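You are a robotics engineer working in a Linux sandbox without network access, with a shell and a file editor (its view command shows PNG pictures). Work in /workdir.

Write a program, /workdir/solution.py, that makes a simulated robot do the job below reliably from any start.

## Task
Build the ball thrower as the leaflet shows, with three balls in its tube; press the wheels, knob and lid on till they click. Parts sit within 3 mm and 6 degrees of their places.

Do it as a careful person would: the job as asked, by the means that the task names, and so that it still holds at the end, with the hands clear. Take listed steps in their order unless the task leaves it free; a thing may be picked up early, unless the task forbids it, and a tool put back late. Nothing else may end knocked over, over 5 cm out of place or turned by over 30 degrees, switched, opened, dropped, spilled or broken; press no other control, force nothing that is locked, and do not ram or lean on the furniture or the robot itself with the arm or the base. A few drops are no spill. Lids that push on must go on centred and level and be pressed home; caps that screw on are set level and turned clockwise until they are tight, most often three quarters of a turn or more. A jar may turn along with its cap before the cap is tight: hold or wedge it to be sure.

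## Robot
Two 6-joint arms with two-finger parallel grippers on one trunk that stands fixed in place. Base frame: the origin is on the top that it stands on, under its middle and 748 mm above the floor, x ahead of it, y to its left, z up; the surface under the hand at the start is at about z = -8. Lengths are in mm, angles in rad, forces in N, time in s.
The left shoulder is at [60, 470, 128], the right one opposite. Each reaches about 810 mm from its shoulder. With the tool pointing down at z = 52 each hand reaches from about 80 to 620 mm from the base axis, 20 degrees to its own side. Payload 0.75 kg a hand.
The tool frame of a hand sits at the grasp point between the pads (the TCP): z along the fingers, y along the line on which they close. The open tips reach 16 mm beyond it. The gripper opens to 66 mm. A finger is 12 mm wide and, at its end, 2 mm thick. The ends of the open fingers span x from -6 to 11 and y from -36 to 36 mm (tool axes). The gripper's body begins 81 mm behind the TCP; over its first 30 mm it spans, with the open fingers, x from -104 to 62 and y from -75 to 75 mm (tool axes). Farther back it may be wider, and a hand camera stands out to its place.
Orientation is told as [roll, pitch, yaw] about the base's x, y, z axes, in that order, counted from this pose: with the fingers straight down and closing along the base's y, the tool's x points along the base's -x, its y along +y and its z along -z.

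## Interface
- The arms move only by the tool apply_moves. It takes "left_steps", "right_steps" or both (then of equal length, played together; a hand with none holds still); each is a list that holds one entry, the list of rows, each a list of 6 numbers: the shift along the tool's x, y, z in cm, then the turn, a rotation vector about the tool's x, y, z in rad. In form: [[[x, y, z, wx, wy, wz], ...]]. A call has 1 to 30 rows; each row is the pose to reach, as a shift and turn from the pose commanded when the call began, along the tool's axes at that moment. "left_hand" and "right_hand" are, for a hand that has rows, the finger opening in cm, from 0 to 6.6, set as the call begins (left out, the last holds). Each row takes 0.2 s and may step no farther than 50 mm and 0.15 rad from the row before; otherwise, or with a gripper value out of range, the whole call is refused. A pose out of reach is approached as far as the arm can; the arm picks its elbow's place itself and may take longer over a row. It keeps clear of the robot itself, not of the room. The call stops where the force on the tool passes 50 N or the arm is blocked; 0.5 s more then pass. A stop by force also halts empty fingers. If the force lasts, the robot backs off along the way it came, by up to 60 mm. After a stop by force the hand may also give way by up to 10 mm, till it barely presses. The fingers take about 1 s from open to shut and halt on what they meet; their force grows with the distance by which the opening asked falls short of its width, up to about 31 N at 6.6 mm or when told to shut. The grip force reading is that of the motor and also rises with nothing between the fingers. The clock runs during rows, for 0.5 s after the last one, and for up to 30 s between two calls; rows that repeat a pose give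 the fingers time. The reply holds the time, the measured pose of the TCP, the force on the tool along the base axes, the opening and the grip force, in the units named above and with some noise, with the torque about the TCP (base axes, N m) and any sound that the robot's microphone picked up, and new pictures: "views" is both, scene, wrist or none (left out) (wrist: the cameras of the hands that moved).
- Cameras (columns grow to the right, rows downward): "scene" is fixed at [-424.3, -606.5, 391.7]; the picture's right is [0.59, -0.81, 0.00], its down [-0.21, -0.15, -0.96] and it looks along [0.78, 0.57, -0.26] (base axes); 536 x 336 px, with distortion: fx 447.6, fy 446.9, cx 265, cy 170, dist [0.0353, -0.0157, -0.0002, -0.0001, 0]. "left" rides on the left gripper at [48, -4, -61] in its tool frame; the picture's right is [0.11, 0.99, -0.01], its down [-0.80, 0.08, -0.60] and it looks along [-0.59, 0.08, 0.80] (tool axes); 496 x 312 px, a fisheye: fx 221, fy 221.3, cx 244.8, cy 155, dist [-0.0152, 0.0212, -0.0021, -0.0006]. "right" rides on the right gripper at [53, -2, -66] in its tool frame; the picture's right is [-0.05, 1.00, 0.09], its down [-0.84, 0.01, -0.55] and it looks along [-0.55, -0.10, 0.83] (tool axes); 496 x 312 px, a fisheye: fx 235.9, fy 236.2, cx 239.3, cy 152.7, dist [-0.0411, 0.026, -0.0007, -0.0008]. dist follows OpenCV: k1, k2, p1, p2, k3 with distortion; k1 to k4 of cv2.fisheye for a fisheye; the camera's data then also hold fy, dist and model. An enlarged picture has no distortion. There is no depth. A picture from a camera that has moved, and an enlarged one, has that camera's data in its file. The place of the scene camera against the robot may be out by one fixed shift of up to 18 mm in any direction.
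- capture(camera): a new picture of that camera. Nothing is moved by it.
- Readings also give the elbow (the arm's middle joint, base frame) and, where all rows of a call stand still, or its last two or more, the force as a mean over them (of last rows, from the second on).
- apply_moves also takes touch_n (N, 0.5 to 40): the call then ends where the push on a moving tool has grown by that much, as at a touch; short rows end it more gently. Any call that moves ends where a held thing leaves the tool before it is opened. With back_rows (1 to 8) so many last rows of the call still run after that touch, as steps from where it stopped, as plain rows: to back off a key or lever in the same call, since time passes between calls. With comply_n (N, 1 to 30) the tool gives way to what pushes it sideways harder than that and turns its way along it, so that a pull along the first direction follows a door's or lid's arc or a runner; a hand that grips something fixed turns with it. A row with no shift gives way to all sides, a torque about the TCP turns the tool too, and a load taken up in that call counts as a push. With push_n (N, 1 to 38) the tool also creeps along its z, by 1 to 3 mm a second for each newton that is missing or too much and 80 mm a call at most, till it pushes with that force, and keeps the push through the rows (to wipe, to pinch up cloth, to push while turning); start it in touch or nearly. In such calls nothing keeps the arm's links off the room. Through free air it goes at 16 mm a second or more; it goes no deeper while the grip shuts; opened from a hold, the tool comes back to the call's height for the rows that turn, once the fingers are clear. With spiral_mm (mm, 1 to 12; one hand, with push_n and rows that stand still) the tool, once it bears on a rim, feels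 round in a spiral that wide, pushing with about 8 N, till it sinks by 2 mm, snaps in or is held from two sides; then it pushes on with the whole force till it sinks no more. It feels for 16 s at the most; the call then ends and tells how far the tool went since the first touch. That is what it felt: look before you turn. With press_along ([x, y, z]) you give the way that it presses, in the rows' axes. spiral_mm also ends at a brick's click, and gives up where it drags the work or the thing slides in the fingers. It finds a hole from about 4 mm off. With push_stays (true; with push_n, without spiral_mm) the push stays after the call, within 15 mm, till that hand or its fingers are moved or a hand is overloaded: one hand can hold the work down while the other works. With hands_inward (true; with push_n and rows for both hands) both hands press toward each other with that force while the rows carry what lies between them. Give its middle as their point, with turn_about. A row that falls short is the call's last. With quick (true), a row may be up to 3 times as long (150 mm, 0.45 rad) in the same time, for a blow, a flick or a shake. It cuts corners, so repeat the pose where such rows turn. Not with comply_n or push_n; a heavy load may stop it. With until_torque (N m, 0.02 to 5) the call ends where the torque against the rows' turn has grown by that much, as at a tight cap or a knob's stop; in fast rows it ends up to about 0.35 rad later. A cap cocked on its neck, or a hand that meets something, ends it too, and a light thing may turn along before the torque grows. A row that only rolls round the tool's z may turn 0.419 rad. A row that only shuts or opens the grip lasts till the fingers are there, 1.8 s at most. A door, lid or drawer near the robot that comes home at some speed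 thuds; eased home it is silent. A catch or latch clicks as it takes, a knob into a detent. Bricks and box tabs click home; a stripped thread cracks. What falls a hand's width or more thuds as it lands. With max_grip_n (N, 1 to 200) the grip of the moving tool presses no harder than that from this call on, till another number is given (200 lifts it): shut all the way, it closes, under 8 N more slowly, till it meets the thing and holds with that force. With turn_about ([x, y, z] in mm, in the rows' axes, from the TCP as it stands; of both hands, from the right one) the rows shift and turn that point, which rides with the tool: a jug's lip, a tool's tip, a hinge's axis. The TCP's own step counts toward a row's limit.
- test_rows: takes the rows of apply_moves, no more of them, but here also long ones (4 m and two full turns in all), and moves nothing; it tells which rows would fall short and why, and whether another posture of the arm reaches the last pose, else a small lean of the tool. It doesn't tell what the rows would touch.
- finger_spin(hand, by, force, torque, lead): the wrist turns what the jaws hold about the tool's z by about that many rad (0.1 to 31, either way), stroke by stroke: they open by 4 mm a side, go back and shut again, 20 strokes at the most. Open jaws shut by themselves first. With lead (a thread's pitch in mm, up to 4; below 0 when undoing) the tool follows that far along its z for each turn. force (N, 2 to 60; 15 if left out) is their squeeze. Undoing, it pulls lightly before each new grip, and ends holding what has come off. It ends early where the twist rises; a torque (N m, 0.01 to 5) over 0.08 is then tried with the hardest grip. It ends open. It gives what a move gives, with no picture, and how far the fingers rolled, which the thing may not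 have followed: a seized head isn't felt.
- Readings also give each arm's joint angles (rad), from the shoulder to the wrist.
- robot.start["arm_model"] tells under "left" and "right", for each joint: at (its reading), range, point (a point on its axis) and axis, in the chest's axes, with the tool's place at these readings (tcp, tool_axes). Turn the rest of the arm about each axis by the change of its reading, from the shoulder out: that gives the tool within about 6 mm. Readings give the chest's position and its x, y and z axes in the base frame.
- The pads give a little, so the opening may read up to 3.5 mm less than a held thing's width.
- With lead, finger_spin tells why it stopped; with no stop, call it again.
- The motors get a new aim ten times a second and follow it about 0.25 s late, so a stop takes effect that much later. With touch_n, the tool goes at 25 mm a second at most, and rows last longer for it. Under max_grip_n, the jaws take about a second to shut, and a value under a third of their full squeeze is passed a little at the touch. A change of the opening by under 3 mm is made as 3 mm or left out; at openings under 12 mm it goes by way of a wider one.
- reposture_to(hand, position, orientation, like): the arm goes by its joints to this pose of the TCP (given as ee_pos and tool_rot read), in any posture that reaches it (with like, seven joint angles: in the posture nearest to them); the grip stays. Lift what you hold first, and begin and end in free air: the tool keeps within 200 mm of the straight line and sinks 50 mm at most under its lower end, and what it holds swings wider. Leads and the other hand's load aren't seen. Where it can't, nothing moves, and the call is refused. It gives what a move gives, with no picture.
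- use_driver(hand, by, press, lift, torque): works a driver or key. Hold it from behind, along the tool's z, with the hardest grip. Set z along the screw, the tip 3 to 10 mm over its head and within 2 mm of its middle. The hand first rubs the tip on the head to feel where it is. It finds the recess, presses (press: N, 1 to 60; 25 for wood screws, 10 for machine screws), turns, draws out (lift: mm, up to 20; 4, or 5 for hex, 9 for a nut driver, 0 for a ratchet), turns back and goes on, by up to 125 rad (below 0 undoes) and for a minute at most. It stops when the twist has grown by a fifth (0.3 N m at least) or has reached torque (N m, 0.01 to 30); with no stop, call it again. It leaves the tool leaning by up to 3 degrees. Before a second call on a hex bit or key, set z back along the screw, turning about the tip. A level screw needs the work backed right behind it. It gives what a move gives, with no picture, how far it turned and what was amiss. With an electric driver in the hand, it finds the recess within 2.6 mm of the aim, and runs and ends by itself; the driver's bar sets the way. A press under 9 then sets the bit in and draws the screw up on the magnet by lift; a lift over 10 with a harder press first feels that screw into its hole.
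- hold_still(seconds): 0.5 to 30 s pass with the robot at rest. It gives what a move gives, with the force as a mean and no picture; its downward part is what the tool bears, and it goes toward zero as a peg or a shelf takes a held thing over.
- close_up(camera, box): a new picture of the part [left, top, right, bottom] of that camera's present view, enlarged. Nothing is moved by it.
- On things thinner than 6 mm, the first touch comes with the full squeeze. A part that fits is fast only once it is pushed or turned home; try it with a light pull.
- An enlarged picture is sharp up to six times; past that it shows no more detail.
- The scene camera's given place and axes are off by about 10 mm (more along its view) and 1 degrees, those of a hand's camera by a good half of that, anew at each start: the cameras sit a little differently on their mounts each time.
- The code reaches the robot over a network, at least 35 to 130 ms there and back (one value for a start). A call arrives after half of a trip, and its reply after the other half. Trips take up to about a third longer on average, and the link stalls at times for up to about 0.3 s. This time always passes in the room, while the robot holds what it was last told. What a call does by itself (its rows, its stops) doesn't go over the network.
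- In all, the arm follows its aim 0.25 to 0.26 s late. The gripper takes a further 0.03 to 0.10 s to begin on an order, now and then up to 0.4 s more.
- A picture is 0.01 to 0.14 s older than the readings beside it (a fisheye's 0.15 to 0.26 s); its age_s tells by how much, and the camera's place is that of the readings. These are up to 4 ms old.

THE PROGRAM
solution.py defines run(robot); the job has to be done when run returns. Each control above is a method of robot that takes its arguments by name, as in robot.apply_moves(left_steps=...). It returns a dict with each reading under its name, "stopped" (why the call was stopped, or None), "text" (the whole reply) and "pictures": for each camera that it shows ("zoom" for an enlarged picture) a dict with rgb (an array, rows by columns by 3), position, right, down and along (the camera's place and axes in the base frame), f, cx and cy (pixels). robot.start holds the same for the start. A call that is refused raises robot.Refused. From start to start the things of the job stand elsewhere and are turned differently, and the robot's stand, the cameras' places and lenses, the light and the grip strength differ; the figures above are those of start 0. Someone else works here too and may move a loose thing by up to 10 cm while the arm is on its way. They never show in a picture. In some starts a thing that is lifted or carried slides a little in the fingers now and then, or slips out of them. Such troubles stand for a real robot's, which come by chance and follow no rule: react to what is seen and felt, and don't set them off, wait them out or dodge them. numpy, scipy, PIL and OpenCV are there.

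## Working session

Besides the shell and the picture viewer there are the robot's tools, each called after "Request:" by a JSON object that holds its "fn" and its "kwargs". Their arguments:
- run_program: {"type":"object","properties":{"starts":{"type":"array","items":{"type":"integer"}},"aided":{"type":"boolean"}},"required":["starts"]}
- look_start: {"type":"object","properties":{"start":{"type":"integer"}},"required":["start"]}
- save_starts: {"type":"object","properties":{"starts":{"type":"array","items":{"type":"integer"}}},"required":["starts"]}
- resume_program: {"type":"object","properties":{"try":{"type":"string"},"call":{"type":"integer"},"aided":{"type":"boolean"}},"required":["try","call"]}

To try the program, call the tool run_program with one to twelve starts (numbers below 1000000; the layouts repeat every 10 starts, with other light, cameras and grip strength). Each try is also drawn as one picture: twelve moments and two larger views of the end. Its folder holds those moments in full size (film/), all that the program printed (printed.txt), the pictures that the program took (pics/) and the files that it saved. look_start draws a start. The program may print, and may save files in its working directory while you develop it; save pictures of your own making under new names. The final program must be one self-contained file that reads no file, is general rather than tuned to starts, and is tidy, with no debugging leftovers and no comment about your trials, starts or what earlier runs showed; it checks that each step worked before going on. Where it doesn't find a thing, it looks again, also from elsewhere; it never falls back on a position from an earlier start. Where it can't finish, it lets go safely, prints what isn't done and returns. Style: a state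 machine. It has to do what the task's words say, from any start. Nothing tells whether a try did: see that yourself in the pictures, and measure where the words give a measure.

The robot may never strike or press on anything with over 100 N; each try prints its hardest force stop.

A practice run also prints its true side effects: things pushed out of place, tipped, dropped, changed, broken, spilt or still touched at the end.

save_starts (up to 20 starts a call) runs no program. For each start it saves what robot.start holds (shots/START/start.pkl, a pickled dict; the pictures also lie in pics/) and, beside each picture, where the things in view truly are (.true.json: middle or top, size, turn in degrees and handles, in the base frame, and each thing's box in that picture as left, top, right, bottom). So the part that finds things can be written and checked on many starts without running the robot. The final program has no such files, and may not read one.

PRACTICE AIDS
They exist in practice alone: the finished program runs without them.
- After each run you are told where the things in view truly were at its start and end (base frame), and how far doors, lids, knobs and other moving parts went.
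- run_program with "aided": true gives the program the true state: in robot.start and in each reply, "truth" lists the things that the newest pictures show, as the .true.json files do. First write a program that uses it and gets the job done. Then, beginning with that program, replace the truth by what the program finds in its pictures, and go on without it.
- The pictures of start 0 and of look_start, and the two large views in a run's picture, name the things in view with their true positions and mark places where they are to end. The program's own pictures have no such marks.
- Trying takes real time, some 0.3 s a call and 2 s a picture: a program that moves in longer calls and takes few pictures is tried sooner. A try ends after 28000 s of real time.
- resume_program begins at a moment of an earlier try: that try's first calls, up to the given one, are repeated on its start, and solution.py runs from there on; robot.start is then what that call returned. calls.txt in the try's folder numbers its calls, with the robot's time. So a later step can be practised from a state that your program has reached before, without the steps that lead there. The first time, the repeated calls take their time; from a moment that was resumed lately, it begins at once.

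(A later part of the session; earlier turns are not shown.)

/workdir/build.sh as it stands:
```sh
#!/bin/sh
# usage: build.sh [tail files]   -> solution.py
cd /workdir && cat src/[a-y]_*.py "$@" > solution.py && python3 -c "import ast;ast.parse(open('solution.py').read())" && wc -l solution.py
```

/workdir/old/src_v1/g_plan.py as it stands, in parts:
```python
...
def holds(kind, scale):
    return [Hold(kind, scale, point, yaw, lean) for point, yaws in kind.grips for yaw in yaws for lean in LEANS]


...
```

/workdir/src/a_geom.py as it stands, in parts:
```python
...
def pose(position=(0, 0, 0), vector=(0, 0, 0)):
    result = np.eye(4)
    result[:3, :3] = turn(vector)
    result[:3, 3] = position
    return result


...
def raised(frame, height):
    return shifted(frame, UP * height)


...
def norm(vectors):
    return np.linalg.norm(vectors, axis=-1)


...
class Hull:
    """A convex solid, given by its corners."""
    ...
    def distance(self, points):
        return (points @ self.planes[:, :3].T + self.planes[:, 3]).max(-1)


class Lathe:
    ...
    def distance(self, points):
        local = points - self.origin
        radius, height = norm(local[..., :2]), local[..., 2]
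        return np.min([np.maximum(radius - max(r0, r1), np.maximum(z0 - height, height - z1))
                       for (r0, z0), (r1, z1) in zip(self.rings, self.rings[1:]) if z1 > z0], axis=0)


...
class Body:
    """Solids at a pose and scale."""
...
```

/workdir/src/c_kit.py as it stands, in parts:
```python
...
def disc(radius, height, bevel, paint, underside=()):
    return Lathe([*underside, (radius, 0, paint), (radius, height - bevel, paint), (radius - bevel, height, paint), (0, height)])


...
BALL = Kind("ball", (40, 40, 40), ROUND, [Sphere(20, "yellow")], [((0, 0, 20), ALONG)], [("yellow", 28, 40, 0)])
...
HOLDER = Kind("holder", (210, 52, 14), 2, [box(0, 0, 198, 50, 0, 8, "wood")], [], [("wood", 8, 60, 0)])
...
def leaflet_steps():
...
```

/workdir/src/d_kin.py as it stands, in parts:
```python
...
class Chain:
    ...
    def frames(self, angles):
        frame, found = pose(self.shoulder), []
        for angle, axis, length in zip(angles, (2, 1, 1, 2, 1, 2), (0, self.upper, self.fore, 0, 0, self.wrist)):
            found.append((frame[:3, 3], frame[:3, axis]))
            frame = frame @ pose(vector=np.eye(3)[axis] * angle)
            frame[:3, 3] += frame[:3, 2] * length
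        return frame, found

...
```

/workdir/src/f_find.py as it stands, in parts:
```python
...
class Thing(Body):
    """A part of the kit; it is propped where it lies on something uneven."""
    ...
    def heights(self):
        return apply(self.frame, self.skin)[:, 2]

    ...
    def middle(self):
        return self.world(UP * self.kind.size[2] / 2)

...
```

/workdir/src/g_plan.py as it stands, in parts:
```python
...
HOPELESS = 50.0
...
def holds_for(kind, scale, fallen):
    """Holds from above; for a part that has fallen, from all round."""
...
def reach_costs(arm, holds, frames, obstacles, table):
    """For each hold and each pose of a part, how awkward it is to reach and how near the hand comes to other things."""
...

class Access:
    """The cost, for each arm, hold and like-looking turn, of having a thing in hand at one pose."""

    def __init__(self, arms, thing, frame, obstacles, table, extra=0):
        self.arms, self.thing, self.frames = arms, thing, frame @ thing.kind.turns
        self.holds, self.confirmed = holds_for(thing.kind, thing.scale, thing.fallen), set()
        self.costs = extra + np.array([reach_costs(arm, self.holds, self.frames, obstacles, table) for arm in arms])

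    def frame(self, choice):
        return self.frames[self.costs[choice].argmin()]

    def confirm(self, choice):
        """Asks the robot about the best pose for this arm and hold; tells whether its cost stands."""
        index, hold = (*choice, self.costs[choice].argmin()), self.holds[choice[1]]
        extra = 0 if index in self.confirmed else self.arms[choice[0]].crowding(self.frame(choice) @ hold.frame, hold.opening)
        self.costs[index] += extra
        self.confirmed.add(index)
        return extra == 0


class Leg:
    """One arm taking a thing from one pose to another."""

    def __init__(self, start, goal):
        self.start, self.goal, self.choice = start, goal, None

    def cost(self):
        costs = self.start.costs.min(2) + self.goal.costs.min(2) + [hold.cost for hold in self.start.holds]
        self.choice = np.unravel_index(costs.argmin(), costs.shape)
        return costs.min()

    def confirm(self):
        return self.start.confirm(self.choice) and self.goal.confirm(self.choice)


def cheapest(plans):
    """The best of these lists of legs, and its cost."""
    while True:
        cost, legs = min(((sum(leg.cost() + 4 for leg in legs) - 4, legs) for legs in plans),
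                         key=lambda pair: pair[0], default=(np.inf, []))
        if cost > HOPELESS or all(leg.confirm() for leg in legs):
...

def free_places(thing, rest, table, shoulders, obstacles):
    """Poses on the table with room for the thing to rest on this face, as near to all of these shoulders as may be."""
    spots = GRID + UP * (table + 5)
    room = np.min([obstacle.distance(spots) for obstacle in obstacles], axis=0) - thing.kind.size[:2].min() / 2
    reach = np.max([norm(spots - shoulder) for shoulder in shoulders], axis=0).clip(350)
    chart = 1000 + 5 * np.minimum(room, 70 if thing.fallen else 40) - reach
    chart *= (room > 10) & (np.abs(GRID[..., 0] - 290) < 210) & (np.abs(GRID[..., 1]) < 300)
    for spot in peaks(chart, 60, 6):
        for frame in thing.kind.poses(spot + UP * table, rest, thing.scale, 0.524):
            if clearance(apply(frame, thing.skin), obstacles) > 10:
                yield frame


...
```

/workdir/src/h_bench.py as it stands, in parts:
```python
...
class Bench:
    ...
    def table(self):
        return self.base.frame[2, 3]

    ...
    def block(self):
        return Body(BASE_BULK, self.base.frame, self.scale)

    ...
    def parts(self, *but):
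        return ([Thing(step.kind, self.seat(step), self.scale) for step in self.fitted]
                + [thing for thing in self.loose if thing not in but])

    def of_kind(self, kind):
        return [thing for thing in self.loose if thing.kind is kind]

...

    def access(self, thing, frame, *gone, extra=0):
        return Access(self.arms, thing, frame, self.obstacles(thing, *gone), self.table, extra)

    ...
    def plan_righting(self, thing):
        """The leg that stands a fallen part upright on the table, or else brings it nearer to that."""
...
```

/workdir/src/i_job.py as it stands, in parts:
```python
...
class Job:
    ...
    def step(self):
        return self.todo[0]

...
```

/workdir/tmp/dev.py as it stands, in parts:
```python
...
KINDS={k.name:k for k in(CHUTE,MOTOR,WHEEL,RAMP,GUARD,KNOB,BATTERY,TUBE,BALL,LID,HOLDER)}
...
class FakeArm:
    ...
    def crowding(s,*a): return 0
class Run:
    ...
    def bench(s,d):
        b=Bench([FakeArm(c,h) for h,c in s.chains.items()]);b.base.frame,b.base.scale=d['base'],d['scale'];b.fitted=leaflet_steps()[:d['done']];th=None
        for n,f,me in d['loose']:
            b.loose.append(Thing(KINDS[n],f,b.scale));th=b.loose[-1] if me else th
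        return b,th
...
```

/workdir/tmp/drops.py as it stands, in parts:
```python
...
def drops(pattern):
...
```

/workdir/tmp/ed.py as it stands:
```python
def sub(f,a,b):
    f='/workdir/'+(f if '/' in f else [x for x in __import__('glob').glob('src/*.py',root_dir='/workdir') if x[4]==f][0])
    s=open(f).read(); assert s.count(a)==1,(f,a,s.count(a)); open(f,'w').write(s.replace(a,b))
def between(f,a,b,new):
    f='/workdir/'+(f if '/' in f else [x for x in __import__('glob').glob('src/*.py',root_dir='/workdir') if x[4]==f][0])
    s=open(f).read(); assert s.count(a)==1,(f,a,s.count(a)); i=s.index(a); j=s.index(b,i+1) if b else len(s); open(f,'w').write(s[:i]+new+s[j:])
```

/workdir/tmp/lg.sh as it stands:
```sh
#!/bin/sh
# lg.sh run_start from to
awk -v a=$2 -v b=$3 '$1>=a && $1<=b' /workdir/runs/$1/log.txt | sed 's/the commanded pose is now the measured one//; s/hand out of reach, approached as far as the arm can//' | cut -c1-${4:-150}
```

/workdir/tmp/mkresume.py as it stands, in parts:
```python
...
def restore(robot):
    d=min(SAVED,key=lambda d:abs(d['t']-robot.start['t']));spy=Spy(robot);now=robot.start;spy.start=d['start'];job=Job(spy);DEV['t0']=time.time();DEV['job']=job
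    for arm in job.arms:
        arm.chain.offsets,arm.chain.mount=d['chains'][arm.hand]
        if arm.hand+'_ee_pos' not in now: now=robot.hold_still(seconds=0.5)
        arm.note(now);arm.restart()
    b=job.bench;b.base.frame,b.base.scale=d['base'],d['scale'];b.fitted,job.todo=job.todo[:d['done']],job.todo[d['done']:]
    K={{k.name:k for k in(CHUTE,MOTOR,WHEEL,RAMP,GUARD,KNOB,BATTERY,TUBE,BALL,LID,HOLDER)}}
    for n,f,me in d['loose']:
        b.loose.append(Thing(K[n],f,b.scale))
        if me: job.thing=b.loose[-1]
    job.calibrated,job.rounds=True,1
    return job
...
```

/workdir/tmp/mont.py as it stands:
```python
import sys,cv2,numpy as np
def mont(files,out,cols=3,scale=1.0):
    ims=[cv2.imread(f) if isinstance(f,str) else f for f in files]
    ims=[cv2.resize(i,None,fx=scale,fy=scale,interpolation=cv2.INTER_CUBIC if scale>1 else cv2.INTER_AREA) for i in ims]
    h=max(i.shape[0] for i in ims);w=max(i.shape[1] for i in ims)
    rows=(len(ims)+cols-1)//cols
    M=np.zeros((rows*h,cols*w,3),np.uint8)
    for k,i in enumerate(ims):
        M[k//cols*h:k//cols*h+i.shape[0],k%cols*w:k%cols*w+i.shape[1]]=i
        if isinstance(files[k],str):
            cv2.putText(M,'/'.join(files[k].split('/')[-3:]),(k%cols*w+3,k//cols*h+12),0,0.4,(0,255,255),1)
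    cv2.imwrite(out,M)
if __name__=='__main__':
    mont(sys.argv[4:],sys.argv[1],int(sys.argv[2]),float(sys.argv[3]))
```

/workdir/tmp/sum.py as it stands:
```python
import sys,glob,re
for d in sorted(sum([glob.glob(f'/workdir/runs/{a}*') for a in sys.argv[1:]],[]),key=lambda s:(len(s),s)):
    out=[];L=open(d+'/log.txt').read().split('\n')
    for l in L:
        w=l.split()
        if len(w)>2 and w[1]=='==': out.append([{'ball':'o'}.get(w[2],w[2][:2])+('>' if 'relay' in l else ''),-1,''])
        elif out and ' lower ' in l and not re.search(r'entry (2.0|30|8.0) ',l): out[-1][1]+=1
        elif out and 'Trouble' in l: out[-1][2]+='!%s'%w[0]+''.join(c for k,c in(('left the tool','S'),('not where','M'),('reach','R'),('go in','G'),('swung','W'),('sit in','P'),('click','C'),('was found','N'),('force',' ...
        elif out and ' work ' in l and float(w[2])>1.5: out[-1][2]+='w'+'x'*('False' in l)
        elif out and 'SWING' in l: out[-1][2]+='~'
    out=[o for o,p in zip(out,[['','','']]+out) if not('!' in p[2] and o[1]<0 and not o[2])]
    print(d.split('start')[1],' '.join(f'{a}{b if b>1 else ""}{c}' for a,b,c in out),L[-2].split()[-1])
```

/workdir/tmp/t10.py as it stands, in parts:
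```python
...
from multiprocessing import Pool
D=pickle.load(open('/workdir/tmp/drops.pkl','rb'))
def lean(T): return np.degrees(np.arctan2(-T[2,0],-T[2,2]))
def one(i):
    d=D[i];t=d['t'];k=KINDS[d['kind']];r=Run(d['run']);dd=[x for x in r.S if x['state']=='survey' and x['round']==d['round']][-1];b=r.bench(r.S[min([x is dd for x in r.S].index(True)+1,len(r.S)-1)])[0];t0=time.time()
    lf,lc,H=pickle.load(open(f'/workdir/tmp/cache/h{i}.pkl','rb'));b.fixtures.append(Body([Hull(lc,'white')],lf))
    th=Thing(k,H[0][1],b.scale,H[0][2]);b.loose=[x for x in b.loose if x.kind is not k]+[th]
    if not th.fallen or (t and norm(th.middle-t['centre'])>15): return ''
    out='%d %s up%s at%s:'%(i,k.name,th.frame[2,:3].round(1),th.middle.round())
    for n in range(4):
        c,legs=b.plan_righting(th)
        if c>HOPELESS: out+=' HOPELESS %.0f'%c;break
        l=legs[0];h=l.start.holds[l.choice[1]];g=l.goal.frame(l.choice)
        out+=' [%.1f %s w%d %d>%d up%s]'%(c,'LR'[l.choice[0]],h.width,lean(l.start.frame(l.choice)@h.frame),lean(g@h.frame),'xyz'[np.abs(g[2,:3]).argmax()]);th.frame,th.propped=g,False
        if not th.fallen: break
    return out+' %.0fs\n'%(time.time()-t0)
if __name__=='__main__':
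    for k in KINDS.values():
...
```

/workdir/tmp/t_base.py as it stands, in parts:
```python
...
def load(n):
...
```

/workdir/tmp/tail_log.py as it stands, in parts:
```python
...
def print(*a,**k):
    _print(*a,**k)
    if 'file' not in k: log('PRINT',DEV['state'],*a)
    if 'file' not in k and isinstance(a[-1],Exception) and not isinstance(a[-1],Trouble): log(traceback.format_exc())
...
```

```bash
cd /workdir/tmp && cat > t11.py <<'EOF'
from dev import *
D=pickle.load(open('/workdir/tmp/drops.pkl','rb'))
def lean(T): return np.degrees(np.arctan2(-T[2,0],-T[2,2]))
def setup(i):
    d=D[i];t=d['t'];k=KINDS[d['kind']];r=Run(d['run']);dd=[x for x in r.S if x['state']=='survey' and x['round']==d['round']][-1];b=r.bench(r.S[min([x is dd for x in r.S].index(True)+1,len(r.S)-1)])[0];t0=time.time()
    lf,lc,H=pickle.load(open(f'/workdir/tmp/cache/h{i}.pkl','rb'));b.fixtures.append(Body([Hull(lc,'white')],lf))
    th=Thing(k,H[0][1],b.scale,H[0][2]);b.loose=[x for x in b.loose if x.kind is not k]+[th]
    return b,th,t
if __name__=='__main__':
  for i in map(int,sys.argv[1:]):
    b,th,t=setup(i);print(i,t and (t['centre'],t['tilt'],t['yaw']),th.middle,th.frame[:3,:3].round(2).tolist(),'table',b.table)
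    print([(x.kind.name,x.middle.round()) for x in b.parts(th) if norm(x.middle-th.middle)<120],'base',b.block.distance(th.middle),'fix',[f.distance(th.middle) for f in b.fixtures])
    for n in range(2):
        a=b.access(th,th.frame)
        for ai in range(2):
            print(ai,' '.join('%d/%d:%.0f'%(j//64,lean(th.frame@h.frame),a.costs[ai,j].min()) for j,h in enumerate(a.holds) if a.costs[ai,j].min()<500 and j%2==0))
        c,legs=b.plan_righting(th)
        if c>HOPELESS: break
        l=legs[0];th.frame,th.propped=l.goal.frame(l.choice),False;print(c,th.middle,th.frame[:3,:3].round(2).tolist())
EOF
python3 t11.py 3 27 65
```

```text
3 ([205.0, -51.0, 38.0], 141, 176.0) [202.12 -53.98  39.66] [[-0.77, 0.07, -0.63], [0.05, 1.0, 0.05], [0.63, 0.01, -0.78]] table -6.125601405194453
[('ball', array([192., -48.,  27.]))] base 13.749548686317434 fix [np.float64(155.20768847470856), np.float64(238.86431688991095)]
0 0/-16:9 0/-5:8 0/5:7 0/17:6 0/28:6 0/39:7 0/50:36 0/62:427 0/73:446 0/84:460 1/-62:446 1/-50:169 1/-39:7 1/-28:6 1/-17:6 1/-5:6 1/5:7 1/16:9 2/10:102 2/21:178 2/32:282 2/44:242 2/55:242 2/66:245 2/77:270 2/89:417 3/-66:286 3/-55:263 3/-44:255 3/-32:272 3/-21:184 3/-10:105
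1 0/-61:256 0/-50:116 0/-39:10 0/-27:9 0/-16:8 0/-5:7 0/5:7 0/17:6 0/28:6 0/39:7 0/50:36 0/62:426 0/73:445 0/84:459 1/-62:446 1/-50:169 1/-39:7 1/-28:6 1/-17:6 1/-5:6 1/5:7 1/16:8 1/27:9 1/39:10 1/50:11 1/61:120 1/72:134 1/84:235 2/-68:332 2/-57:112 2/-45:105 2/-34:106 2/-23:103 2/-12:97 2/0:86 2/10:102 2/21:179 3/-21:186 3/-10:104 3/0:86 3/12:99 3/23:108 3/34:113 3/45:114 3/57:110 3/68:156 3/79:219 3/90:456
14.306642703079973 [ 196.   -280.     10.96] [[0.0, -0.87, -0.5], [0.0, 0.5, -0.87], [1.0, 0.0, 0.0]]
0 
1 0/-56:359 0/-45:4 0/-33:1 0/-22:0 0/-11:0 0/0:0 0/11:1
7.539334858515133 [  84.   -160.     10.96] [[-0.0, -1.0, 0.0], [0.0, -0.0, -1.0], [1.0, 0.0, 0.0]]
27 ([389.0, -213.0, 10.0], 90, 77.0) [ 390.46 -210.34    9.19] [[-0.0, 0.97, 0.22], [-0.0, -0.22, 0.97], [1.0, 0.0, 0.0]] table -4.558863730568713
[('guard', array([ 438., -293.,   35.]))] base 68.29893666158624 fix [np.float64(228.45980899685867), np.float64(47.06590271121678)]
0 
1 0/-56:420 0/-45:166 0/-33:158 0/-22:183 0/-11:155 0/0:180 0/11:144 0/22:172 0/33:170 0/44:283 1/-44:297 1/-33:117 1/-22:184 1/-11:157 1/0:186 1/11:162 1/22:193 1/33:168 1/45:144 1/56:229 1/67:333
65 ([310.0, 4.0, 46.0], 109, 44.0) [313.81   4.77  46.05] [[0.28, 0.96, 0.09], [0.3, -0.17, 0.94], [0.91, -0.23, -0.34]] table -4.171841133145471
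[('chute', array([318.,  38.,  45.])), ('motor', array([360.,   2.,  55.]))] base 20.431736001246303 fix [np.float64(259.8451264154598), np.float64(194.70592225453518)]
0 0/-2:225 0/9:231 0/20:282 0/31:226 0/42:261 0/54:235 0/65:169 0/76:215 0/87:239 1/-65:252 1/-54:261 1/-42:349 1/-31:284 1/-20:260 1/-9:261 1/2:193 2/-77:417 2/-66:269 2/-55:232 2/-44:237 2/-32:245 2/-21:139 3/21:132 3/32:238 3/44:218 3/55:254 3/66:257 3/77:404
1 0/-69:403 0/-58:118 0/-47:140 0/-35:154 0/-24:208 0/-13:271 0/-2:225 1/2:192 1/13:259 1/24:233 1/35:154 1/47:140 1/58:118 1/69:91 1/80:184 1/92:389 2/-66:270 2/-55:233 2/-44:237 2/-32:244 2/-21:138 2/-10:224 2/0:205 2/23:135 2/34:177 2/45:226 2/57:248 2/68:273 2/79:427 3/-79:439 3/-68:284 3/-57:237 3/-45:244 3/-34:192 3/-23:145 3/0:187 3/10:247 3/21:131 3/32:238 3/44:219 3/55:255 3/66:258
```

```bash
cd /workdir && cat > /tmp/e.py <<'EOF'
import sys;sys.path.insert(0,'/workdir/tmp')
from ed import *
between('h',"    def access(self, thing, frame",None,'''    def access(self, thing, frame, *gone):
        return Access(self.arms, thing, frame, self.obstacles(thing, *gone), self.table)

    def stops(self, thing, rests, arms, *barred):
        """Places on the table at which these arms can put a thing down on these faces."""
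        shoulders, obstacles = [arm.chain.shoulder for arm in arms], [*self.obstacles(thing), *barred]
        return [self.access(thing, place) for rest in rests for place in free_places(thing, rest, self.table, shoulders, obstacles)]

    def plan_righting(self, start):
        """The legs that stand a fallen part upright on the table, if need be by way of its other faces."""
        thing, rests = start.thing, start.thing.kind.rests
        tails = [[stop] for arm in self.arms for stop in self.stops(thing, rests[:1], [arm])]
        if cheapest([legs_by(start, *tail) for tail in tails])[0] > 12:
            halts = [stop for arm in self.arms for stop in self.stops(thing, rests[1:], [arm])]
            for _ in range(2):
                tails += [min(([halt, *tail] for tail in tails), key=lambda way: cost_of(legs_by(*way))) for halt in halts]
        return cheapest([legs_by(start, *tail) for tail in tails])[1]

    def plan_move(self, thing, seat, *gone):
        """The legs that bring a part to its seat, at once or by way of the table."""
        start, goal = self.access(thing, thing.frame, *gone), self.access(thing, seat, *gone)
        plans = [legs_by(start, goal)]
        if start.costs.min() < HOPELESS and thing.fallen:
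            return self.plan_righting(start)
        if start.costs.min() < HOPELESS and cheapest(plans)[0] > 7:
            plans += [legs_by(start, stop, goal) for stop in self.stops(thing, thing.kind.rests[:1], self.arms)]
        return cheapest(plans)[1]

    def plan_aside(self, neighbour, thing):
        arm = min(self.arms, key=lambda arm: norm(arm.chain.shoulder - neighbour.middle))
        start, barred = self.access(neighbour, neighbour.frame), Body([disc(130, 200, 1, "table")], pose((*thing.middle[:2], self.table)))
        return cheapest([legs_by(start, stop) for stop in self.stops(neighbour, neighbour.kind.rests[:1], [arm], barred)])[1]

    def plan(self, step):
        """The cheapest way on with this step, for which a neighbour of the part may have to be set aside first."""
        things, seat = self.of_kind(step.kind), raised(self.seat(step), step.fall * self.scale)
        things = [thing for thing in things if thing.fallen or thing.heights.min() > self.table + 20][:1] or things
        plans = [self.plan_move(thing, seat) for thing in things]
        for thing, other in itertools.product(things, self.loose):
            movable = other.kind not in (HOLDER, BALL, thing.kind) and norm(other.middle - thing.middle) < 180
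            if movable and cheapest(plans)[0] > (30 if thing.fallen else 10) and (aside := self.plan_aside(other, thing)):
                plans.append(aside + self.plan_move(thing, seat, other))
        return cheapest(plans)


''')
between('g',"class Access:","def free_places",'''class Access:
    """The cost, for each arm, hold and like-looking turn, of having a thing in hand at one pose."""

    def __init__(self, arms, thing, frame, obstacles, table):
        self.arms, self.thing, self.frames = arms, thing, frame @ thing.kind.turns
        self.holds, self.confirmed = holds_for(thing.kind, thing.scale, thing.fallen), set()
        self.costs = np.array([reach_costs(arm, self.holds, self.frames, obstacles, table) for arm in arms])
        self.costs += [[hold.cost / 2] for hold in self.holds]
        self.least = self.costs.min(2)

    def frame(self, choice):
        return self.frames[self.costs[choice].argmin()]

    def confirm(self, choice):
        """Asks the robot about the best pose for this arm and hold; tells whether its cost stands."""
        index, hold = (*choice, self.costs[choice].argmin()), self.holds[choice[1]]
        extra = 0 if index in self.confirmed else self.arms[choice[0]].crowding(self.frame(choice) @ hold.frame, hold.opening)
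        self.costs[index] += extra
        self.least = self.costs.min(2)
        self.confirmed.add(index)
        return extra == 0


class Leg:
    """One arm taking a thing from one pose to another."""

    def __init__(self, start, goal):
        self.start, self.goal = start, goal

    @property
    def costs(self):
        return self.start.least + self.goal.least

    @property
    def choice(self):
        return np.unravel_index(self.costs.argmin(), self.costs.shape)

    def confirm(self):
        return self.start.confirm(self.choice) and self.goal.confirm(self.choice)


def legs_by(*stops):
    return [Leg(start, goal) for start, goal in zip(stops, stops[1:])]


def cost_of(legs):
    return sum(leg.costs.min() + 4 for leg in legs) - 4 if legs else np.inf


def cheapest(plans):
    """The cost of the best of these lists of legs, and that list."""
    while True:
        legs = min(plans, key=cost_of, default=[])
        if cost_of(legs) > HOPELESS or all(leg.confirm() for leg in legs):
            return cost_of(legs), legs


''')
sub('tmp/t10.py',"c,legs=b.plan_righting(th)","c,legs=b.plan([s for s in leaflet_steps() if s.kind is k][0])\n        if legs[0].start.thing is not th: out+=' aside %s %.0f'%(legs[0].start.thing.kind.name,c);legs[0].start.thing.frame=legs[0].goal.frame(legs[0].choice);continue")
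EOF
python3 /tmp/e.py; python3 --version; cd tmp; time python3 t10.py ramp 7
```

```text
Python 3.13.15
chute 33 33 265; motor 11 11 64; wheel 11 11 64; ramp 44 44 256; guard 33 33 217; knob 11 11 64; battery 44 44 256; tube 11 11 45; ball 11 11 64; lid 11 11 64; 3 ramp up[ 0.6 0 -0.8] at[202 -54 40.]: [15.9 R w42 28>-22 upx] [4.5 R w42 -39>50 upz] 18s
19 ramp up[ 0.6 0.3 -0.7] at[239 -29 45.]: [17.2 R w37 -5>45 upx] [4.7 R w37 -39>50 upz] 17s
27 ramp up[1 0 0.] at[ 390 -210  9.]: aside guard 14 [9.3 R w36 0>0 upx] [4.7 R w36 -39>50 upz] 36s
34 ramp up[0 0 1.] at[380 -23 51.]: [0.8 R w39 0>0 upz] 2s
42 ramp up[-1 0 -0.] at[ 256 -212  11.]: [8.3 L w36 50>-39 upz] 2s
50 ramp up[ 1 0 -0.] at[440 -6 47.]: [10.7 R w39 17>16 upx] [4.6 R w39 -39>50 upz] 19s
57 ramp up[ 1 0 -0.] at[ 241 -204  13.]: [4.6 R w40 -39>50 upz] 2s
65 ramp up[ 0.9 -0.2 -0.3] at[314  5 46.]: HOPELESS 403 0s
73 ramp up[-1 0 -0.] at[ 274 -146  12.]: [5.0 R w37 45>-45 upz] 2s
7 tube up[ 1 0 -0.] at[98 52 20.]: HOPELESS 57 7s
real	0m54.348s
user	1m45.156s
sys	0m0.240s
```

```bash
cd /workdir && grep -n "Trouble" runs/016_start43/log.txt | head -5; grep "Trouble" runs/018_start52/log.txt | head -4; grep "Trouble" runs/018_start53/log.txt | head -4; python3 - <<'EOF'
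import pickle
S,st=pickle.load(open('/workdir/runs/016_start43/log.pkl','rb'));print(S[-1].keys())
EOF
```

```text
7:96 PRINT grasp Trouble: the left arm stopped: stopped in row 4 (left hand): the held thing left the tool; the commanded pose is now the measured one
126:658 PRINT seat Trouble: the right arm stopped: stopped in row 5 (right hand): the held thing left the tool; the commanded pose is now the measured one
130:728 PRINT choose Trouble: no guard was found
133:796 PRINT choose Trouble: no guard was found
136:862 PRINT choose Trouble: no guard was found
693 PRINT approach Trouble: the battery is not where it was
860 PRINT seat Trouble: the left arm stopped: stopped in row 8 (left hand): the held thing left the tool; the commanded pose is now the measured one
940 PRINT approach Trouble: the battery is not where it was
1009 PRINT choose Trouble: no battery was found
521 PRINT seat Trouble: the right arm stopped: stopped in row 7 (right hand): the held thing left the tool; the commanded pose is now the measured one
606 PRINT approach Trouble: the ramp is not where it was
675 PRINT choose Trouble: no ramp was found
743 PRINT choose Trouble: no ramp was found
dict_keys(['n', 'hand', 'pic', 'read', 'opening', 'truth', 'state', 'offsets', 'mount', 'round', 'base', 'scale', 'done', 'loose', 'held'])
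```

```bash
cd /workdir && sed -i 's/    job.calibrated,job.rounds=True,1/    job.calibrated,job.rounds,job.mislaid=True,1,job.step.kind is not BALL/' tmp/mkresume.py && python3 tmp/mkresume.py 018_start46:838 018_start55:962 018_start57:745 018_start52:860 018_start53:521 016_start43:658 > tmp/tail_res.py && ./build.sh tmp/tail_log.py tmp/tail_res.py
```

```text
1976 solution.py
```

Request:
{"fn": "resume_program", "kwargs": {"try": "018_start46", "call": 838, "aided": true}}

```text
start 46: the program ran to its end; ended at 1613 s after 419 calls; force stops 0; side effects: none; picture: runs/028_start46/film.png
truly, at the start (base frame, mm): thrower base middle [259.0, 22.0, 58.0], turned -89.0 degrees; white ball chute middle [186.0, 290.0, 16.0], turned -85.0 degrees; wheel motor middle [199.0, -140.0, 27.0], turned -118.0 degrees; wheel motor middle [66.0, -117.0, 27.0], turned -143.0 degrees; orange ramp middle [355.0, -255.0, 24.0], turned -70.0 degrees; red wheel guard middle [493.0, -188.0, 39.0], turned -40.0 degrees; battery pack middle [228.0, 399.0, 23.0], turned -60.0 degrees; clear feed tube middle [291.0, 381.0, 60.0], turned -72.0 degrees; yellow practice ball middle [400.0, 407.0, 27.0], turned -98.0 degrees; yellow practice ball middle [389.0, 334.0, 27.0], turned 172.0 degrees; yellow practice ball middle [379.0, 261.0, 27.0], turned -65.0 degrees; green throwing wheel middle [270.0, -173.0, 6.0], turned -111.0 degrees; green throwing wheel middle [360.0, -190.0, 6.0], turned -107.0 degrees; white speed knob middle [286.0, 225.0, 7.0], turned -102.0 degrees; blue tube lid middle [264.0, 295.0, 7.0], turned -95.0 degrees; ball holder middle [389.0, 334.0, 4.0], turned -98.0 degrees
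truly, at the end (base frame, mm): thrower base middle [259.0, 23.0, 58.0], turned -89.0 degrees; white ball chute middle [259.0, 13.0, 45.0], turned -89.0 degrees; wheel motor middle [214.0, -16.0, 55.0], turned -29.0 degrees; wheel motor middle [304.0, -15.0, 55.0], turned 128.0 degrees; orange ramp middle [260.0, -75.0, 52.0], turned -90.0 degrees; red wheel guard middle [259.0, -15.0, 68.0], turned -89.0 degrees; battery pack middle [191.0, 108.0, 51.0], turned -89.0 degrees; clear feed tube middle [258.0, 107.0, 164.0], turned -116.0 degrees; yellow practice ball middle [259.0, 107.0, 194.0], turned -144.0 degrees; yellow practice ball middle [259.0, 108.0, 120.0], turned 127.0 degrees; yellow practice ball middle [256.0, 106.0, 156.0], turned -105.0 degrees; green throwing wheel middle [304.0, -15.0, 77.0], turned 130.0 degrees; green throwing wheel middle [214.0, -16.0, 77.0], turned 148.0 degrees; white speed knob middle [193.0, 41.0, 40.0], turned -131.0 degrees; blue tube lid middle [258.0, 107.0, 222.0], turned -79.0 degrees; ball holder middle [387.0, 333.0, 4.0], turned -98.0 degrees
The ball thrower is built.
```

```bash
cd /workdir; cut -c1-170 runs/028_start46/log.txt | grep -v "fit base" | head -60
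```

```text
67 SURVEY 0.954 [262 22 -3.4] ball[383 259 25] ball[394 332 25] ball[405 404 25] holder[391 324 4.7] lid[269 293 5.5]
67 plan 4.5 1
67 == ball left  lean 0.12  t 75
72   match [-1.0 1.2 -2.1 -.0 -.0 -.0] 0.81
75   fit ball [.3 -.3 -.2] [-.0 -.0 -.0] 1.00 46 agree 0.86
91   lower [-.1 .4 .0 3.2] entry 26 F 1.6
112   pinch 38 38 calls 21
114   fit ball [.6 -.3 .6] [-.0 -.0 .0] 0.62 39 agree 0.80 [3.4 -.3 -2.8] 6
119   fit ball [-.6 -.1 .9] [-.0 .0 -.0] 0.52 33 agree 0.84 [3.0 -.2 -2.7] 6
119   fit ball [-.5 -.1 .9] [-.2 .9 .0] 0.52 33 agree 0.84
124   fit ball [-.6 -.1 .6] [-.0 .0 -.0] 0.65 40 agree 0.85 [4.1 -3.7 -3.1] 6
124   fit ball [-.1 .0 .1] [.0 .1 -.0] 0.63 40 agree 0.85
129   fit ball [-.4 -.1 .4] [-.0 .0 -.0] 0.61 38 agree 0.86 [3.8 -4.1 -3.2] 6
129   fit ball [.1 -.0 -.0] [-.0 -.1 .0] 0.60 38 agree 0.86
140   lower [-.6 -.4 .0 -5.0] entry 5.7 F 1.9
140  SEATED ball tool [.1 -.6 -.1] base [.2 -.6 .0] [-2.5 -.8 -5.0]
142   TEXT seat ['heard: thud']
146   fit ball [.3 .5 -.3] [.0 -.0 -.0] 0.68 15 agree 0.38
147 plan 4.5 1
147 == ball left  lean 0.12  t 145
151   match [-2.0 1.3 -2.2 -.0 -.0 -.0] 0.81
154   fit ball [.5 -.2 -.8] [-.0 -.0 .0] 1.00 45 agree 0.85
169   lower [-1.4 -.5 1.9 3.6] entry 26 F 1.1
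199   TEXT grasp ['stopped in row 1 (left hand): the held thing left the tool; the commanded pose is now the measured one']
213   TEXT grasp ['stopped in row 1 (left hand): the held thing left the tool; the commanded pose is now the measured one']
220   TEXT grasp ['stopped in row 1 (left hand): the held thing left the tool; the commanded pose is now the measured one']
227   TEXT grasp ['stopped in row 1 (left hand): the held thing left the tool; the commanded pose is now the measured one']
232   pinch 38 33 calls 63
234   fit ball [-.4 -.2 1.7] [-.0 .0 .0] 0.38 18 agree 0.69 [3.3 -1.3 -2.7] 16
239   fit ball [.3 -.1 1.1] [.0 -.0 .0] 0.40 19 agree 0.74 [3.6 -.8 -2.2] 16
239   fit ball [.3 .1 1.1] [.2 -.5 -.0] 0.43 20 agree 0.74
244   fit ball [-.8 -.1 .8] [-.0 .0 .0] 0.41 19 agree 0.80 [3.3 -3.9 -3.5] 16
244   fit ball [-.0 -.0 -.0] [-.0 .0 .0] 0.45 21 agree 0.80
249   fit ball [-.5 -.1 .5] [-.0 .0 .0] 0.45 21 agree 0.80 [4.0 -3.9 -3.2] 16
249   fit ball [.0 -.0 .0] [-.0 -.0 .0] 0.49 23 agree 0.80
261   lower [1.1 .1 -1.3 -3.5] entry 5.7 F 1.8
261  SEATED ball tool [-.2 1.1 1.3] base [-.2 1.1 -1.3] [-.0 .8 -3.5]
267   fit ball [1.2 -.8 4.6] [-.1 -.0 .0] 0.68 13 agree 0.75
268 plan 4.5 1
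268 == ball left  lean 0.12  t 236
272   match [-2.8 1.1 -2.0 .0 -.0 -.0] 0.75
275   fit ball [.2 .0 -.4] [-.0 -.0 .0] 1.00 45 agree 0.81
290   lower [.1 -.9 1.9 5.3] entry 26 F 1.8
311   pinch 38 35 calls 21
313   fit ball [-.6 .1 .5] [.0 .0 -.0] 0.52 27 agree 0.76 [3.8 -.2 -4.0] 4
318   fit ball [-.1 -.1 .0] [-.0 .0 -.0] 0.53 28 agree 0.78 [3.4 .4 -4.0] 4
318   fit ball [-.3 -.1 .1] [-.2 .5 .0] 0.51 27 agree 0.78
324   fit ball [-.1 .4 .1] [.0 .0 -.0] 0.55 29 agree 0.82 [4.4 -3.7 -3.7] 5
324   fit ball [.0 .0 .0] [.0 -.0 -.0] 0.51 27 agree 0.82
329   fit ball [-.1 .3 .1] [.0 .0 -.0] 0.52 27 agree 0.83 [3.3 -4.1 -3.2] 4
329   fit ball [-.0 -.0 .0] [-.0 .0 .0] 0.51 27 agree 0.83
340   lower [-.3 .0 1.7 4.1] entry 5.7 F 2.0
340  SEATED ball tool [.1 -.2 -1.7] base [-.1 -.4 1.7] [1.7 1.8 4.1]
346   fit ball [1.1 2.4 4.9] [.2 -.0 -.0] 0.95 21 agree 0.78
347 == lid left  lean 0.12  t 288
351   match [-1.2 1.4 -.8 -.0 .0 -.0] 0.85
354   fit lid [.3 -.4 -.4] [.6 .1 -.1] 0.92 71 agree 0.86
367   lower [-.0 .5 .1 5.9] entry 14.5 F 1.3
371   fit lid [-.0 .0 .2] [.9 .6 -.0] 0.87 81 agree 0.85 [1.0 -2.7 -1.4] 0
374   fit lid [.0 -.0 -.0] [-.0 .1 .0] 0.82 70 agree 0.89 [3.6 -3.5 -2.1] 1
```

Request:
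{"fn": "resume_program", "kwargs": {"try": "018_start55", "call": 962, "aided": true}}

```text
start 55: the program ran to its end; ended at 1732 s after 392 calls; force stops 0; side effects: none; picture: runs/029_start55/film.png
truly, at the start (base frame, mm): thrower base middle [368.0, 1.0, 54.0], turned -91.0 degrees; white ball chute middle [100.0, 135.0, 14.0], turned -93.0 degrees; wheel motor middle [199.0, -110.0, 24.0], turned -79.0 degrees; wheel motor middle [129.0, -229.0, 24.0], turned -112.0 degrees; orange ramp middle [163.0, 358.0, 21.0], turned 165.0 degrees; red wheel guard middle [405.0, -261.0, 36.0], turned -13.0 degrees; battery pack middle [262.0, -256.0, 20.0], turned 8.0 degrees; clear feed tube middle [259.0, 337.0, 56.0], turned -113.0 degrees; yellow practice ball middle [488.0, 315.0, 23.0], turned -109.0 degrees; yellow practice ball middle [465.0, 247.0, 23.0], turned -109.0 degrees; yellow practice ball middle [442.0, 179.0, 23.0], turned -50.0 degrees; green throwing wheel middle [152.0, -177.0, 4.0], turned -74.0 degrees; green throwing wheel middle [326.0, -193.0, 4.0], turned -65.0 degrees; white speed knob middle [184.0, 129.0, 5.0], turned -68.0 degrees; blue tube lid middle [323.0, 317.0, 4.0], turned -131.0 degrees; leaflet middle [593.0, -53.0, 136.0], turned -92.0 degrees
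truly, at the end (base frame, mm): thrower base middle [368.0, 2.0, 54.0], turned -91.0 degrees; white ball chute middle [368.0, -7.0, 42.0], turned 89.0 degrees; wheel motor middle [411.0, -36.0, 51.0], turned -156.0 degrees; wheel motor middle [324.0, -35.0, 51.0], turned -172.0 degrees; orange ramp middle [367.0, -92.0, 49.0], turned -91.0 degrees; red wheel guard middle [368.0, -35.0, 64.0], turned -91.0 degrees; battery pack middle [304.0, 86.0, 48.0], turned 89.0 degrees; clear feed tube middle [370.0, 83.0, 156.0], turned -128.0 degrees; yellow practice ball middle [370.0, 82.0, 188.0], turned 14.0 degrees; yellow practice ball middle [370.0, 85.0, 151.0], turned -139.0 degrees; yellow practice ball middle [371.0, 83.0, 114.0], turned -65.0 degrees; green throwing wheel middle [411.0, -36.0, 73.0], turned -104.0 degrees; green throwing wheel middle [324.0, -35.0, 73.0], turned -81.0 degrees; white speed knob middle [306.0, 21.0, 37.0], turned -84.0 degrees; blue tube lid middle [370.0, 83.0, 212.0], turned 168.0 degrees; ball holder middle [465.0, 249.0, 2.0], turned -108.0 degrees
The ball thrower is built.
```

Request:
{"fn": "resume_program", "kwargs": {"try": "018_start52", "call": 860, "aided": true}}

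```text
start 52: the program ran to its end; ended at 1960 s after 623 calls; force stops 0; side effects: none; picture: runs/030_start52/film.png
truly, at the start (base frame, mm): thrower base middle [319.0, 36.0, 58.0], turned -95.0 degrees; white ball chute middle [118.0, 221.0, 16.0], turned -92.0 degrees; wheel motor middle [271.0, 410.0, 26.0], turned -74.0 degrees; wheel motor middle [194.0, -258.0, 26.0], turned -91.0 degrees; orange ramp middle [316.0, -275.0, 23.0], turned -106.0 degrees; red wheel guard middle [427.0, -271.0, 39.0], turned 15.0 degrees; battery pack middle [192.0, -167.0, 22.0], turned -68.0 degrees; clear feed tube middle [357.0, 355.0, 59.0], turned -119.0 degrees; yellow practice ball middle [476.0, 339.0, 26.0], turned 75.0 degrees; yellow practice ball middle [465.0, 271.0, 26.0], turned -99.0 degrees; yellow practice ball middle [454.0, 204.0, 26.0], turned -149.0 degrees; green throwing wheel middle [260.0, -203.0, 6.0], turned -106.0 degrees; green throwing wheel middle [339.0, -218.0, 6.0], turned -106.0 degrees; white speed knob middle [252.0, 221.0, 7.0], turned -112.0 degrees; blue tube lid middle [314.0, 273.0, 6.0], turned -70.0 degrees; ball holder middle [465.0, 271.0, 4.0], turned -99.0 degrees
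truly, at the end (base frame, mm): thrower base middle [319.0, 35.0, 58.0], turned -95.0 degrees; white ball chute middle [317.0, 26.0, 45.0], turned 85.0 degrees; wheel motor middle [271.0, 1.0, 55.0], turned -3.0 degrees; wheel motor middle [360.0, -7.0, 55.0], turned -156.0 degrees; orange ramp middle [310.0, -62.0, 52.0], turned -95.0 degrees; red wheel guard middle [316.0, -3.0, 68.0], turned -95.0 degrees; battery pack middle [260.0, 126.0, 51.0], turned 85.0 degrees; clear feed tube middle [327.0, 118.0, 162.0], turned -154.0 degrees; yellow practice ball middle [328.0, 118.0, 157.0], turned 44.0 degrees; yellow practice ball middle [326.0, 118.0, 195.0], turned -118.0 degrees; yellow practice ball middle [326.0, 118.0, 119.0], turned 177.0 degrees; green throwing wheel middle [360.0, -7.0, 77.0], turned 112.0 degrees; green throwing wheel middle [271.0, 1.0, 77.0], turned -142.0 degrees; white speed knob middle [256.0, 60.0, 40.0], turned -102.0 degrees; blue tube lid middle [327.0, 118.0, 220.0], turned -75.0 degrees; ball holder middle [462.0, 272.0, 4.0], turned -99.0 degrees
The ball thrower is built.
```

```bash
cd /workdir; grep -h "pinch\|fit ball" runs/029_start55/log.txt runs/030_start52/log.txt | awk '{ if ($2=="pinch") printf "\n%s |", $0; else printf " %s/%s", $10,$13 }'; echo; cut -c1-170 runs/030_start52/log.txt | grep -v "fit base" | head -24
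```

```text
 1.00/0.88
119   pinch 37 34 calls 28 | 0.60/0.79 0.60/0.80 0.60/0.80 0.60/0.82 0.60/0.82 0.56/0.84 0.54/0.83 0.82/0.45 1.00/0.89
204   pinch 37 34 calls 28 | 0.63/0.80 0.59/0.81 0.55/0.81 0.61/0.83 0.58/0.83 0.59/0.84 0.56/0.84 0.88/0.76 1.00/0.88
283   pinch 37 37 calls 21 | 0.93/0.85 0.91/0.87 0.91/0.87 0.88/0.84 0.88/0.84 0.86/0.85 0.88/0.84 0.95/0.74 0.95/0.85
373   pinch 38 36 calls 14 | 0.80/0.80 0.81/0.85 0.74/0.85 0.76/0.83 0.74/0.83 0.72/0.83 0.72/0.83 0.84/0.36 1.00/0.84
444   pinch 38 37 calls 14 | 0.96/0.80 0.93/0.85 0.93/0.85 0.96/0.82 0.96/0.83 0.95/0.83 0.96/0.83 0.94/0.77 1.00/0.84
516   pinch 38 36 calls 14 | 0.91/0.81 0.78/0.85 0.80/0.85 0.69/0.81 0.74/0.81 0.76/0.81 0.78/0.81 0.90/0.80
68 SURVEY 0.953 [321 36 -1.9] ball[458 204 26] ball[469 272 26] ball[480 339 26] holder[468 272 5.7] lid[317 273 6.8] tube[361 356 59]
83  IDENT battery 3 0.80 [98 -53 13.1] up [.0 1.0 -.0]  true [1.7 1.3 2.1] 90
83 plan 4.5 1
83 == battery right relay [84 -284 -1.9] lean 0.79 fallen t 146
88   match [-.8 .3 -.8 .0 .0 5.6] 0.81
91   fit battery [.1 -.2 .4] [-.1 -.6 -.1] 1.00 55 agree 0.81
107   lower [1.7 .7 -.9 -5.8] entry 19.1 F 1.1
111   fit battery [.5 .4 -1.3] [1.5 -.6 -.0] 0.92 23 agree 0.79 [.4 2.4 .7] 90
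120   lower [.0 .4 9.0 5.9] entry 30 F .1
124   lower [.1 -.0 -.0 10.7] entry 5.0 F 17.3
133 plan 5.2 2
133 == battery right relay [132 -56 -1.9] lean 0.00  t 186
138   match [.5 -1.4 1.8 -.0 -.0 8.6] 0.72
141   fit battery [-.5 .1 .4] [.8 .3 -.3] 0.93 75 agree 0.76 [1.5 1.0 2.8] 0
156   lower [.5 .4 .0 -2.5] entry 24 F 1.6
160   fit battery [-.1 .5 .5] [-.9 2.6 -.0] 0.99 81 agree 0.74 [1.3 -1.6 2.7] 0
169   lower [.1 1.5 9.3 2.0] entry 30 F -.7
173   lower [1.4 4.0 .8 -.3] entry 5.0 F 10.7
180   crowding inf [131 -57 40]
183   crowding inf [132 -56 40]
186   crowding inf [132 -56 40]
189   crowding inf [130 -57 39]
192   crowding inf [133 -55 40]
195   crowding inf [133 -55 40]
```

Request:
{"fn": "resume_program", "kwargs": {"try": "018_start53", "call": 521, "aided": true}}

```text
start 53: the program ran to its end; ended at 1969 s after 1023 calls; force stops 0; side effects: none; picture: runs/031_start53/film.png
truly, at the start (base frame, mm): thrower base middle [292.0, 4.0, 53.0], turned -108.0 degrees; white ball chute middle [88.0, 235.0, 13.0], turned -44.0 degrees; wheel motor middle [91.0, -49.0, 23.0], turned -69.0 degrees; wheel motor middle [111.0, -222.0, 23.0], turned -111.0 degrees; orange ramp middle [373.0, -265.0, 20.0], turned -76.0 degrees; red wheel guard middle [436.0, -295.0, 35.0], turned -2.0 degrees; battery pack middle [112.0, 345.0, 19.0], turned -118.0 degrees; clear feed tube middle [200.0, 370.0, 55.0], turned -98.0 degrees; yellow practice ball middle [382.0, 368.0, 24.0], turned 24.0 degrees; yellow practice ball middle [363.0, 301.0, 24.0], turned 94.0 degrees; yellow practice ball middle [344.0, 234.0, 24.0], turned 176.0 degrees; green throwing wheel middle [205.0, -190.0, 3.0], turned -121.0 degrees; green throwing wheel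 middle [287.0, -228.0, 3.0], turned -139.0 degrees; white speed knob middle [211.0, 221.0, 4.0], turned -48.0 degrees; blue tube lid middle [244.0, 302.0, 3.0], turned -77.0 degrees; ball holder middle [363.0, 301.0, 2.0], turned -106.0 degrees
truly, at the end (base frame, mm): thrower base middle [292.0, 4.0, 53.0], turned -108.0 degrees; white ball chute middle [289.0, -5.0, 41.0], turned 72.0 degrees; wheel motor middle [239.0, -18.0, 50.0], turned 138.0 degrees; wheel motor middle [322.0, -44.0, 50.0], turned 157.0 degrees; orange ramp middle [263.0, -85.0, 48.0], turned -108.0 degrees; red wheel guard middle [280.0, -30.0, 63.0], turned -108.0 degrees; battery pack middle [257.0, 103.0, 47.0], turned -108.0 degrees; clear feed tube middle [318.0, 81.0, 155.0], turned -131.0 degrees; yellow practice ball middle [317.0, 81.0, 187.0], turned -30.0 degrees; yellow practice ball middle [317.0, 82.0, 113.0], turned 96.0 degrees; yellow practice ball middle [319.0, 81.0, 150.0], turned 158.0 degrees; green throwing wheel middle [239.0, -18.0, 72.0], turned 154.0 degrees; green throwing wheel middle [322.0, -44.0, 72.0], turned -172.0 degrees; white speed knob middle [238.0, 42.0, 36.0], turned -79.0 degrees; blue tube lid middle [318.0, 81.0, 211.0], turned -170.0 degrees; ball holder middle [365.0, 303.0, 2.0], turned -105.0 degrees
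Trouble: the base is not where it was
The ball thrower is built.
```

```bash
cd /workdir; python3 tmp/sum.py 030 031; n=$(grep "Trouble" runs/031_start53/log.txt | head -1 | cut -d' ' -f1); tmp/lg.sh 031_start53 0 $((n+110)) 150 | grep -v crowding | tail -42; grep -c crowding runs/030_start52/log.txt; grep "==\|plan" runs/030_start52/log.txt | head -12
```

```text
52 ba> ba> ba tu o o o li 557
53 ra> ra!163M ra2 gu kn ba> ba tu2 o o o li 964
68 SURVEY 0.925 [292 6.2 -5.8] guard[438 -292 34] ball[344 236 24] ball[381 370 23] ball[362 303 24] holder[363 307 .5] lid[244 304 3.2] battery[112 3
84  IDENT ramp 4 0.86 [174 -185 10.0] up [1.0 .0 .0]  true [1.4 1.1 .0] 90
84 plan 5.6 1
84 == ramp right relay [196 -280 -5.8] lean 0.79 fallen t 213
88   match [-.1 .1 .2 .0 -.0 3.7] 0.89
91   fit ramp [-.1 .2 -.2] [.1 -1.3 .4] 0.85 70 agree 0.88
107   lower [.1 .1 -.2 -.4] entry 18.6 F 1.7
111   fit ramp [1.0 .1 .6] [2.3 7.2 -.2] 0.75 87 agree 0.80 [-.4 1.1 1.7] 90
119   lower [.6 1.3 9.3 1.5] entry 30 F .7
123   lower [.7 1.0 -.1 5.6] entry 5.0 F 19.9
127 == ramp right  lean 0.12  t 252
131   match [.4 .8 .9 .0 -.0 8.9] 0.86
134   fit ramp [-.2 -.1 .1] [-1.4 .2 2.7] 1.00 65 agree 0.87 [2.5 .5 1.2] 0
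151   lower [-1.2 1.0 1.5 1.0] entry 34 F .5
155   fit ramp [.1 .3 -.1] [-1.9 5.0 -.0] 0.79 88 agree 0.78 [2.2 .2 .6] 0
160   fit ramp [-.3 .1 4.6] [.1 -.1 .1] 0.66 68 agree 0.81 [-1.4 -.2 4.4] 2
160   fit base [-.7 -.0 -.9] [-1.0 -1.1 -.4] 0.68 75 
163   fit ramp [.0 -.0 .0] [-.0 -.0 -.0] 0.69 71 agree 0.82 [-1.1 -.6 -.1] 2
163   fit base [-2.0 .4 -1.2] [-3.3 .2 2.1] 0.50 59 
163 PRINT seat Trouble: the base is not where it was
165   MOVED orange ramp [263 -83 112] tilt 2 from [173 -186 10.0]
173   lower [-.4 .2 9.2 3.5] entry 30 F 1.2
177   lower [.2 .9 .7 5.2] entry 5.0 F 33
248 SURVEY 0.925 [292 6.5 -5.8] guard[438 -293 35] ramp[197 -279 18.8] ball[344 236 24] ball[381 370 24] ball[363 303 24] holder[363 307 -.1] lid[244 
248 == ramp right  lean 0.00  t 397
252   match [-.6 .0 1.4 .0 .0 6.9] 0.86
255   fit ramp [-.2 -.2 .3] [-1.0 .3 -1.3] 0.97 73 agree 0.87 [2.4 .7 .9] 2
272   lower [.4 .2 1.4 .3] entry 34 F 1.1
15
83 plan 4.5 1
83 == battery right relay [84 -284 -1.9] lean 0.79 fallen t 146
133 plan 5.2 2
133 == battery right relay [132 -56 -1.9] lean 0.00  t 186
222 plan 3.9 1
222 == battery left  lean 0.62  t 224
281 == tube left  lean 0.12  t 274
336 plan 4.6 1
336 == ball left  lean 0.12  t 316
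408 plan 4.6 1
408 == ball left  lean 0.12  t 373
479 plan 4.7 1
```

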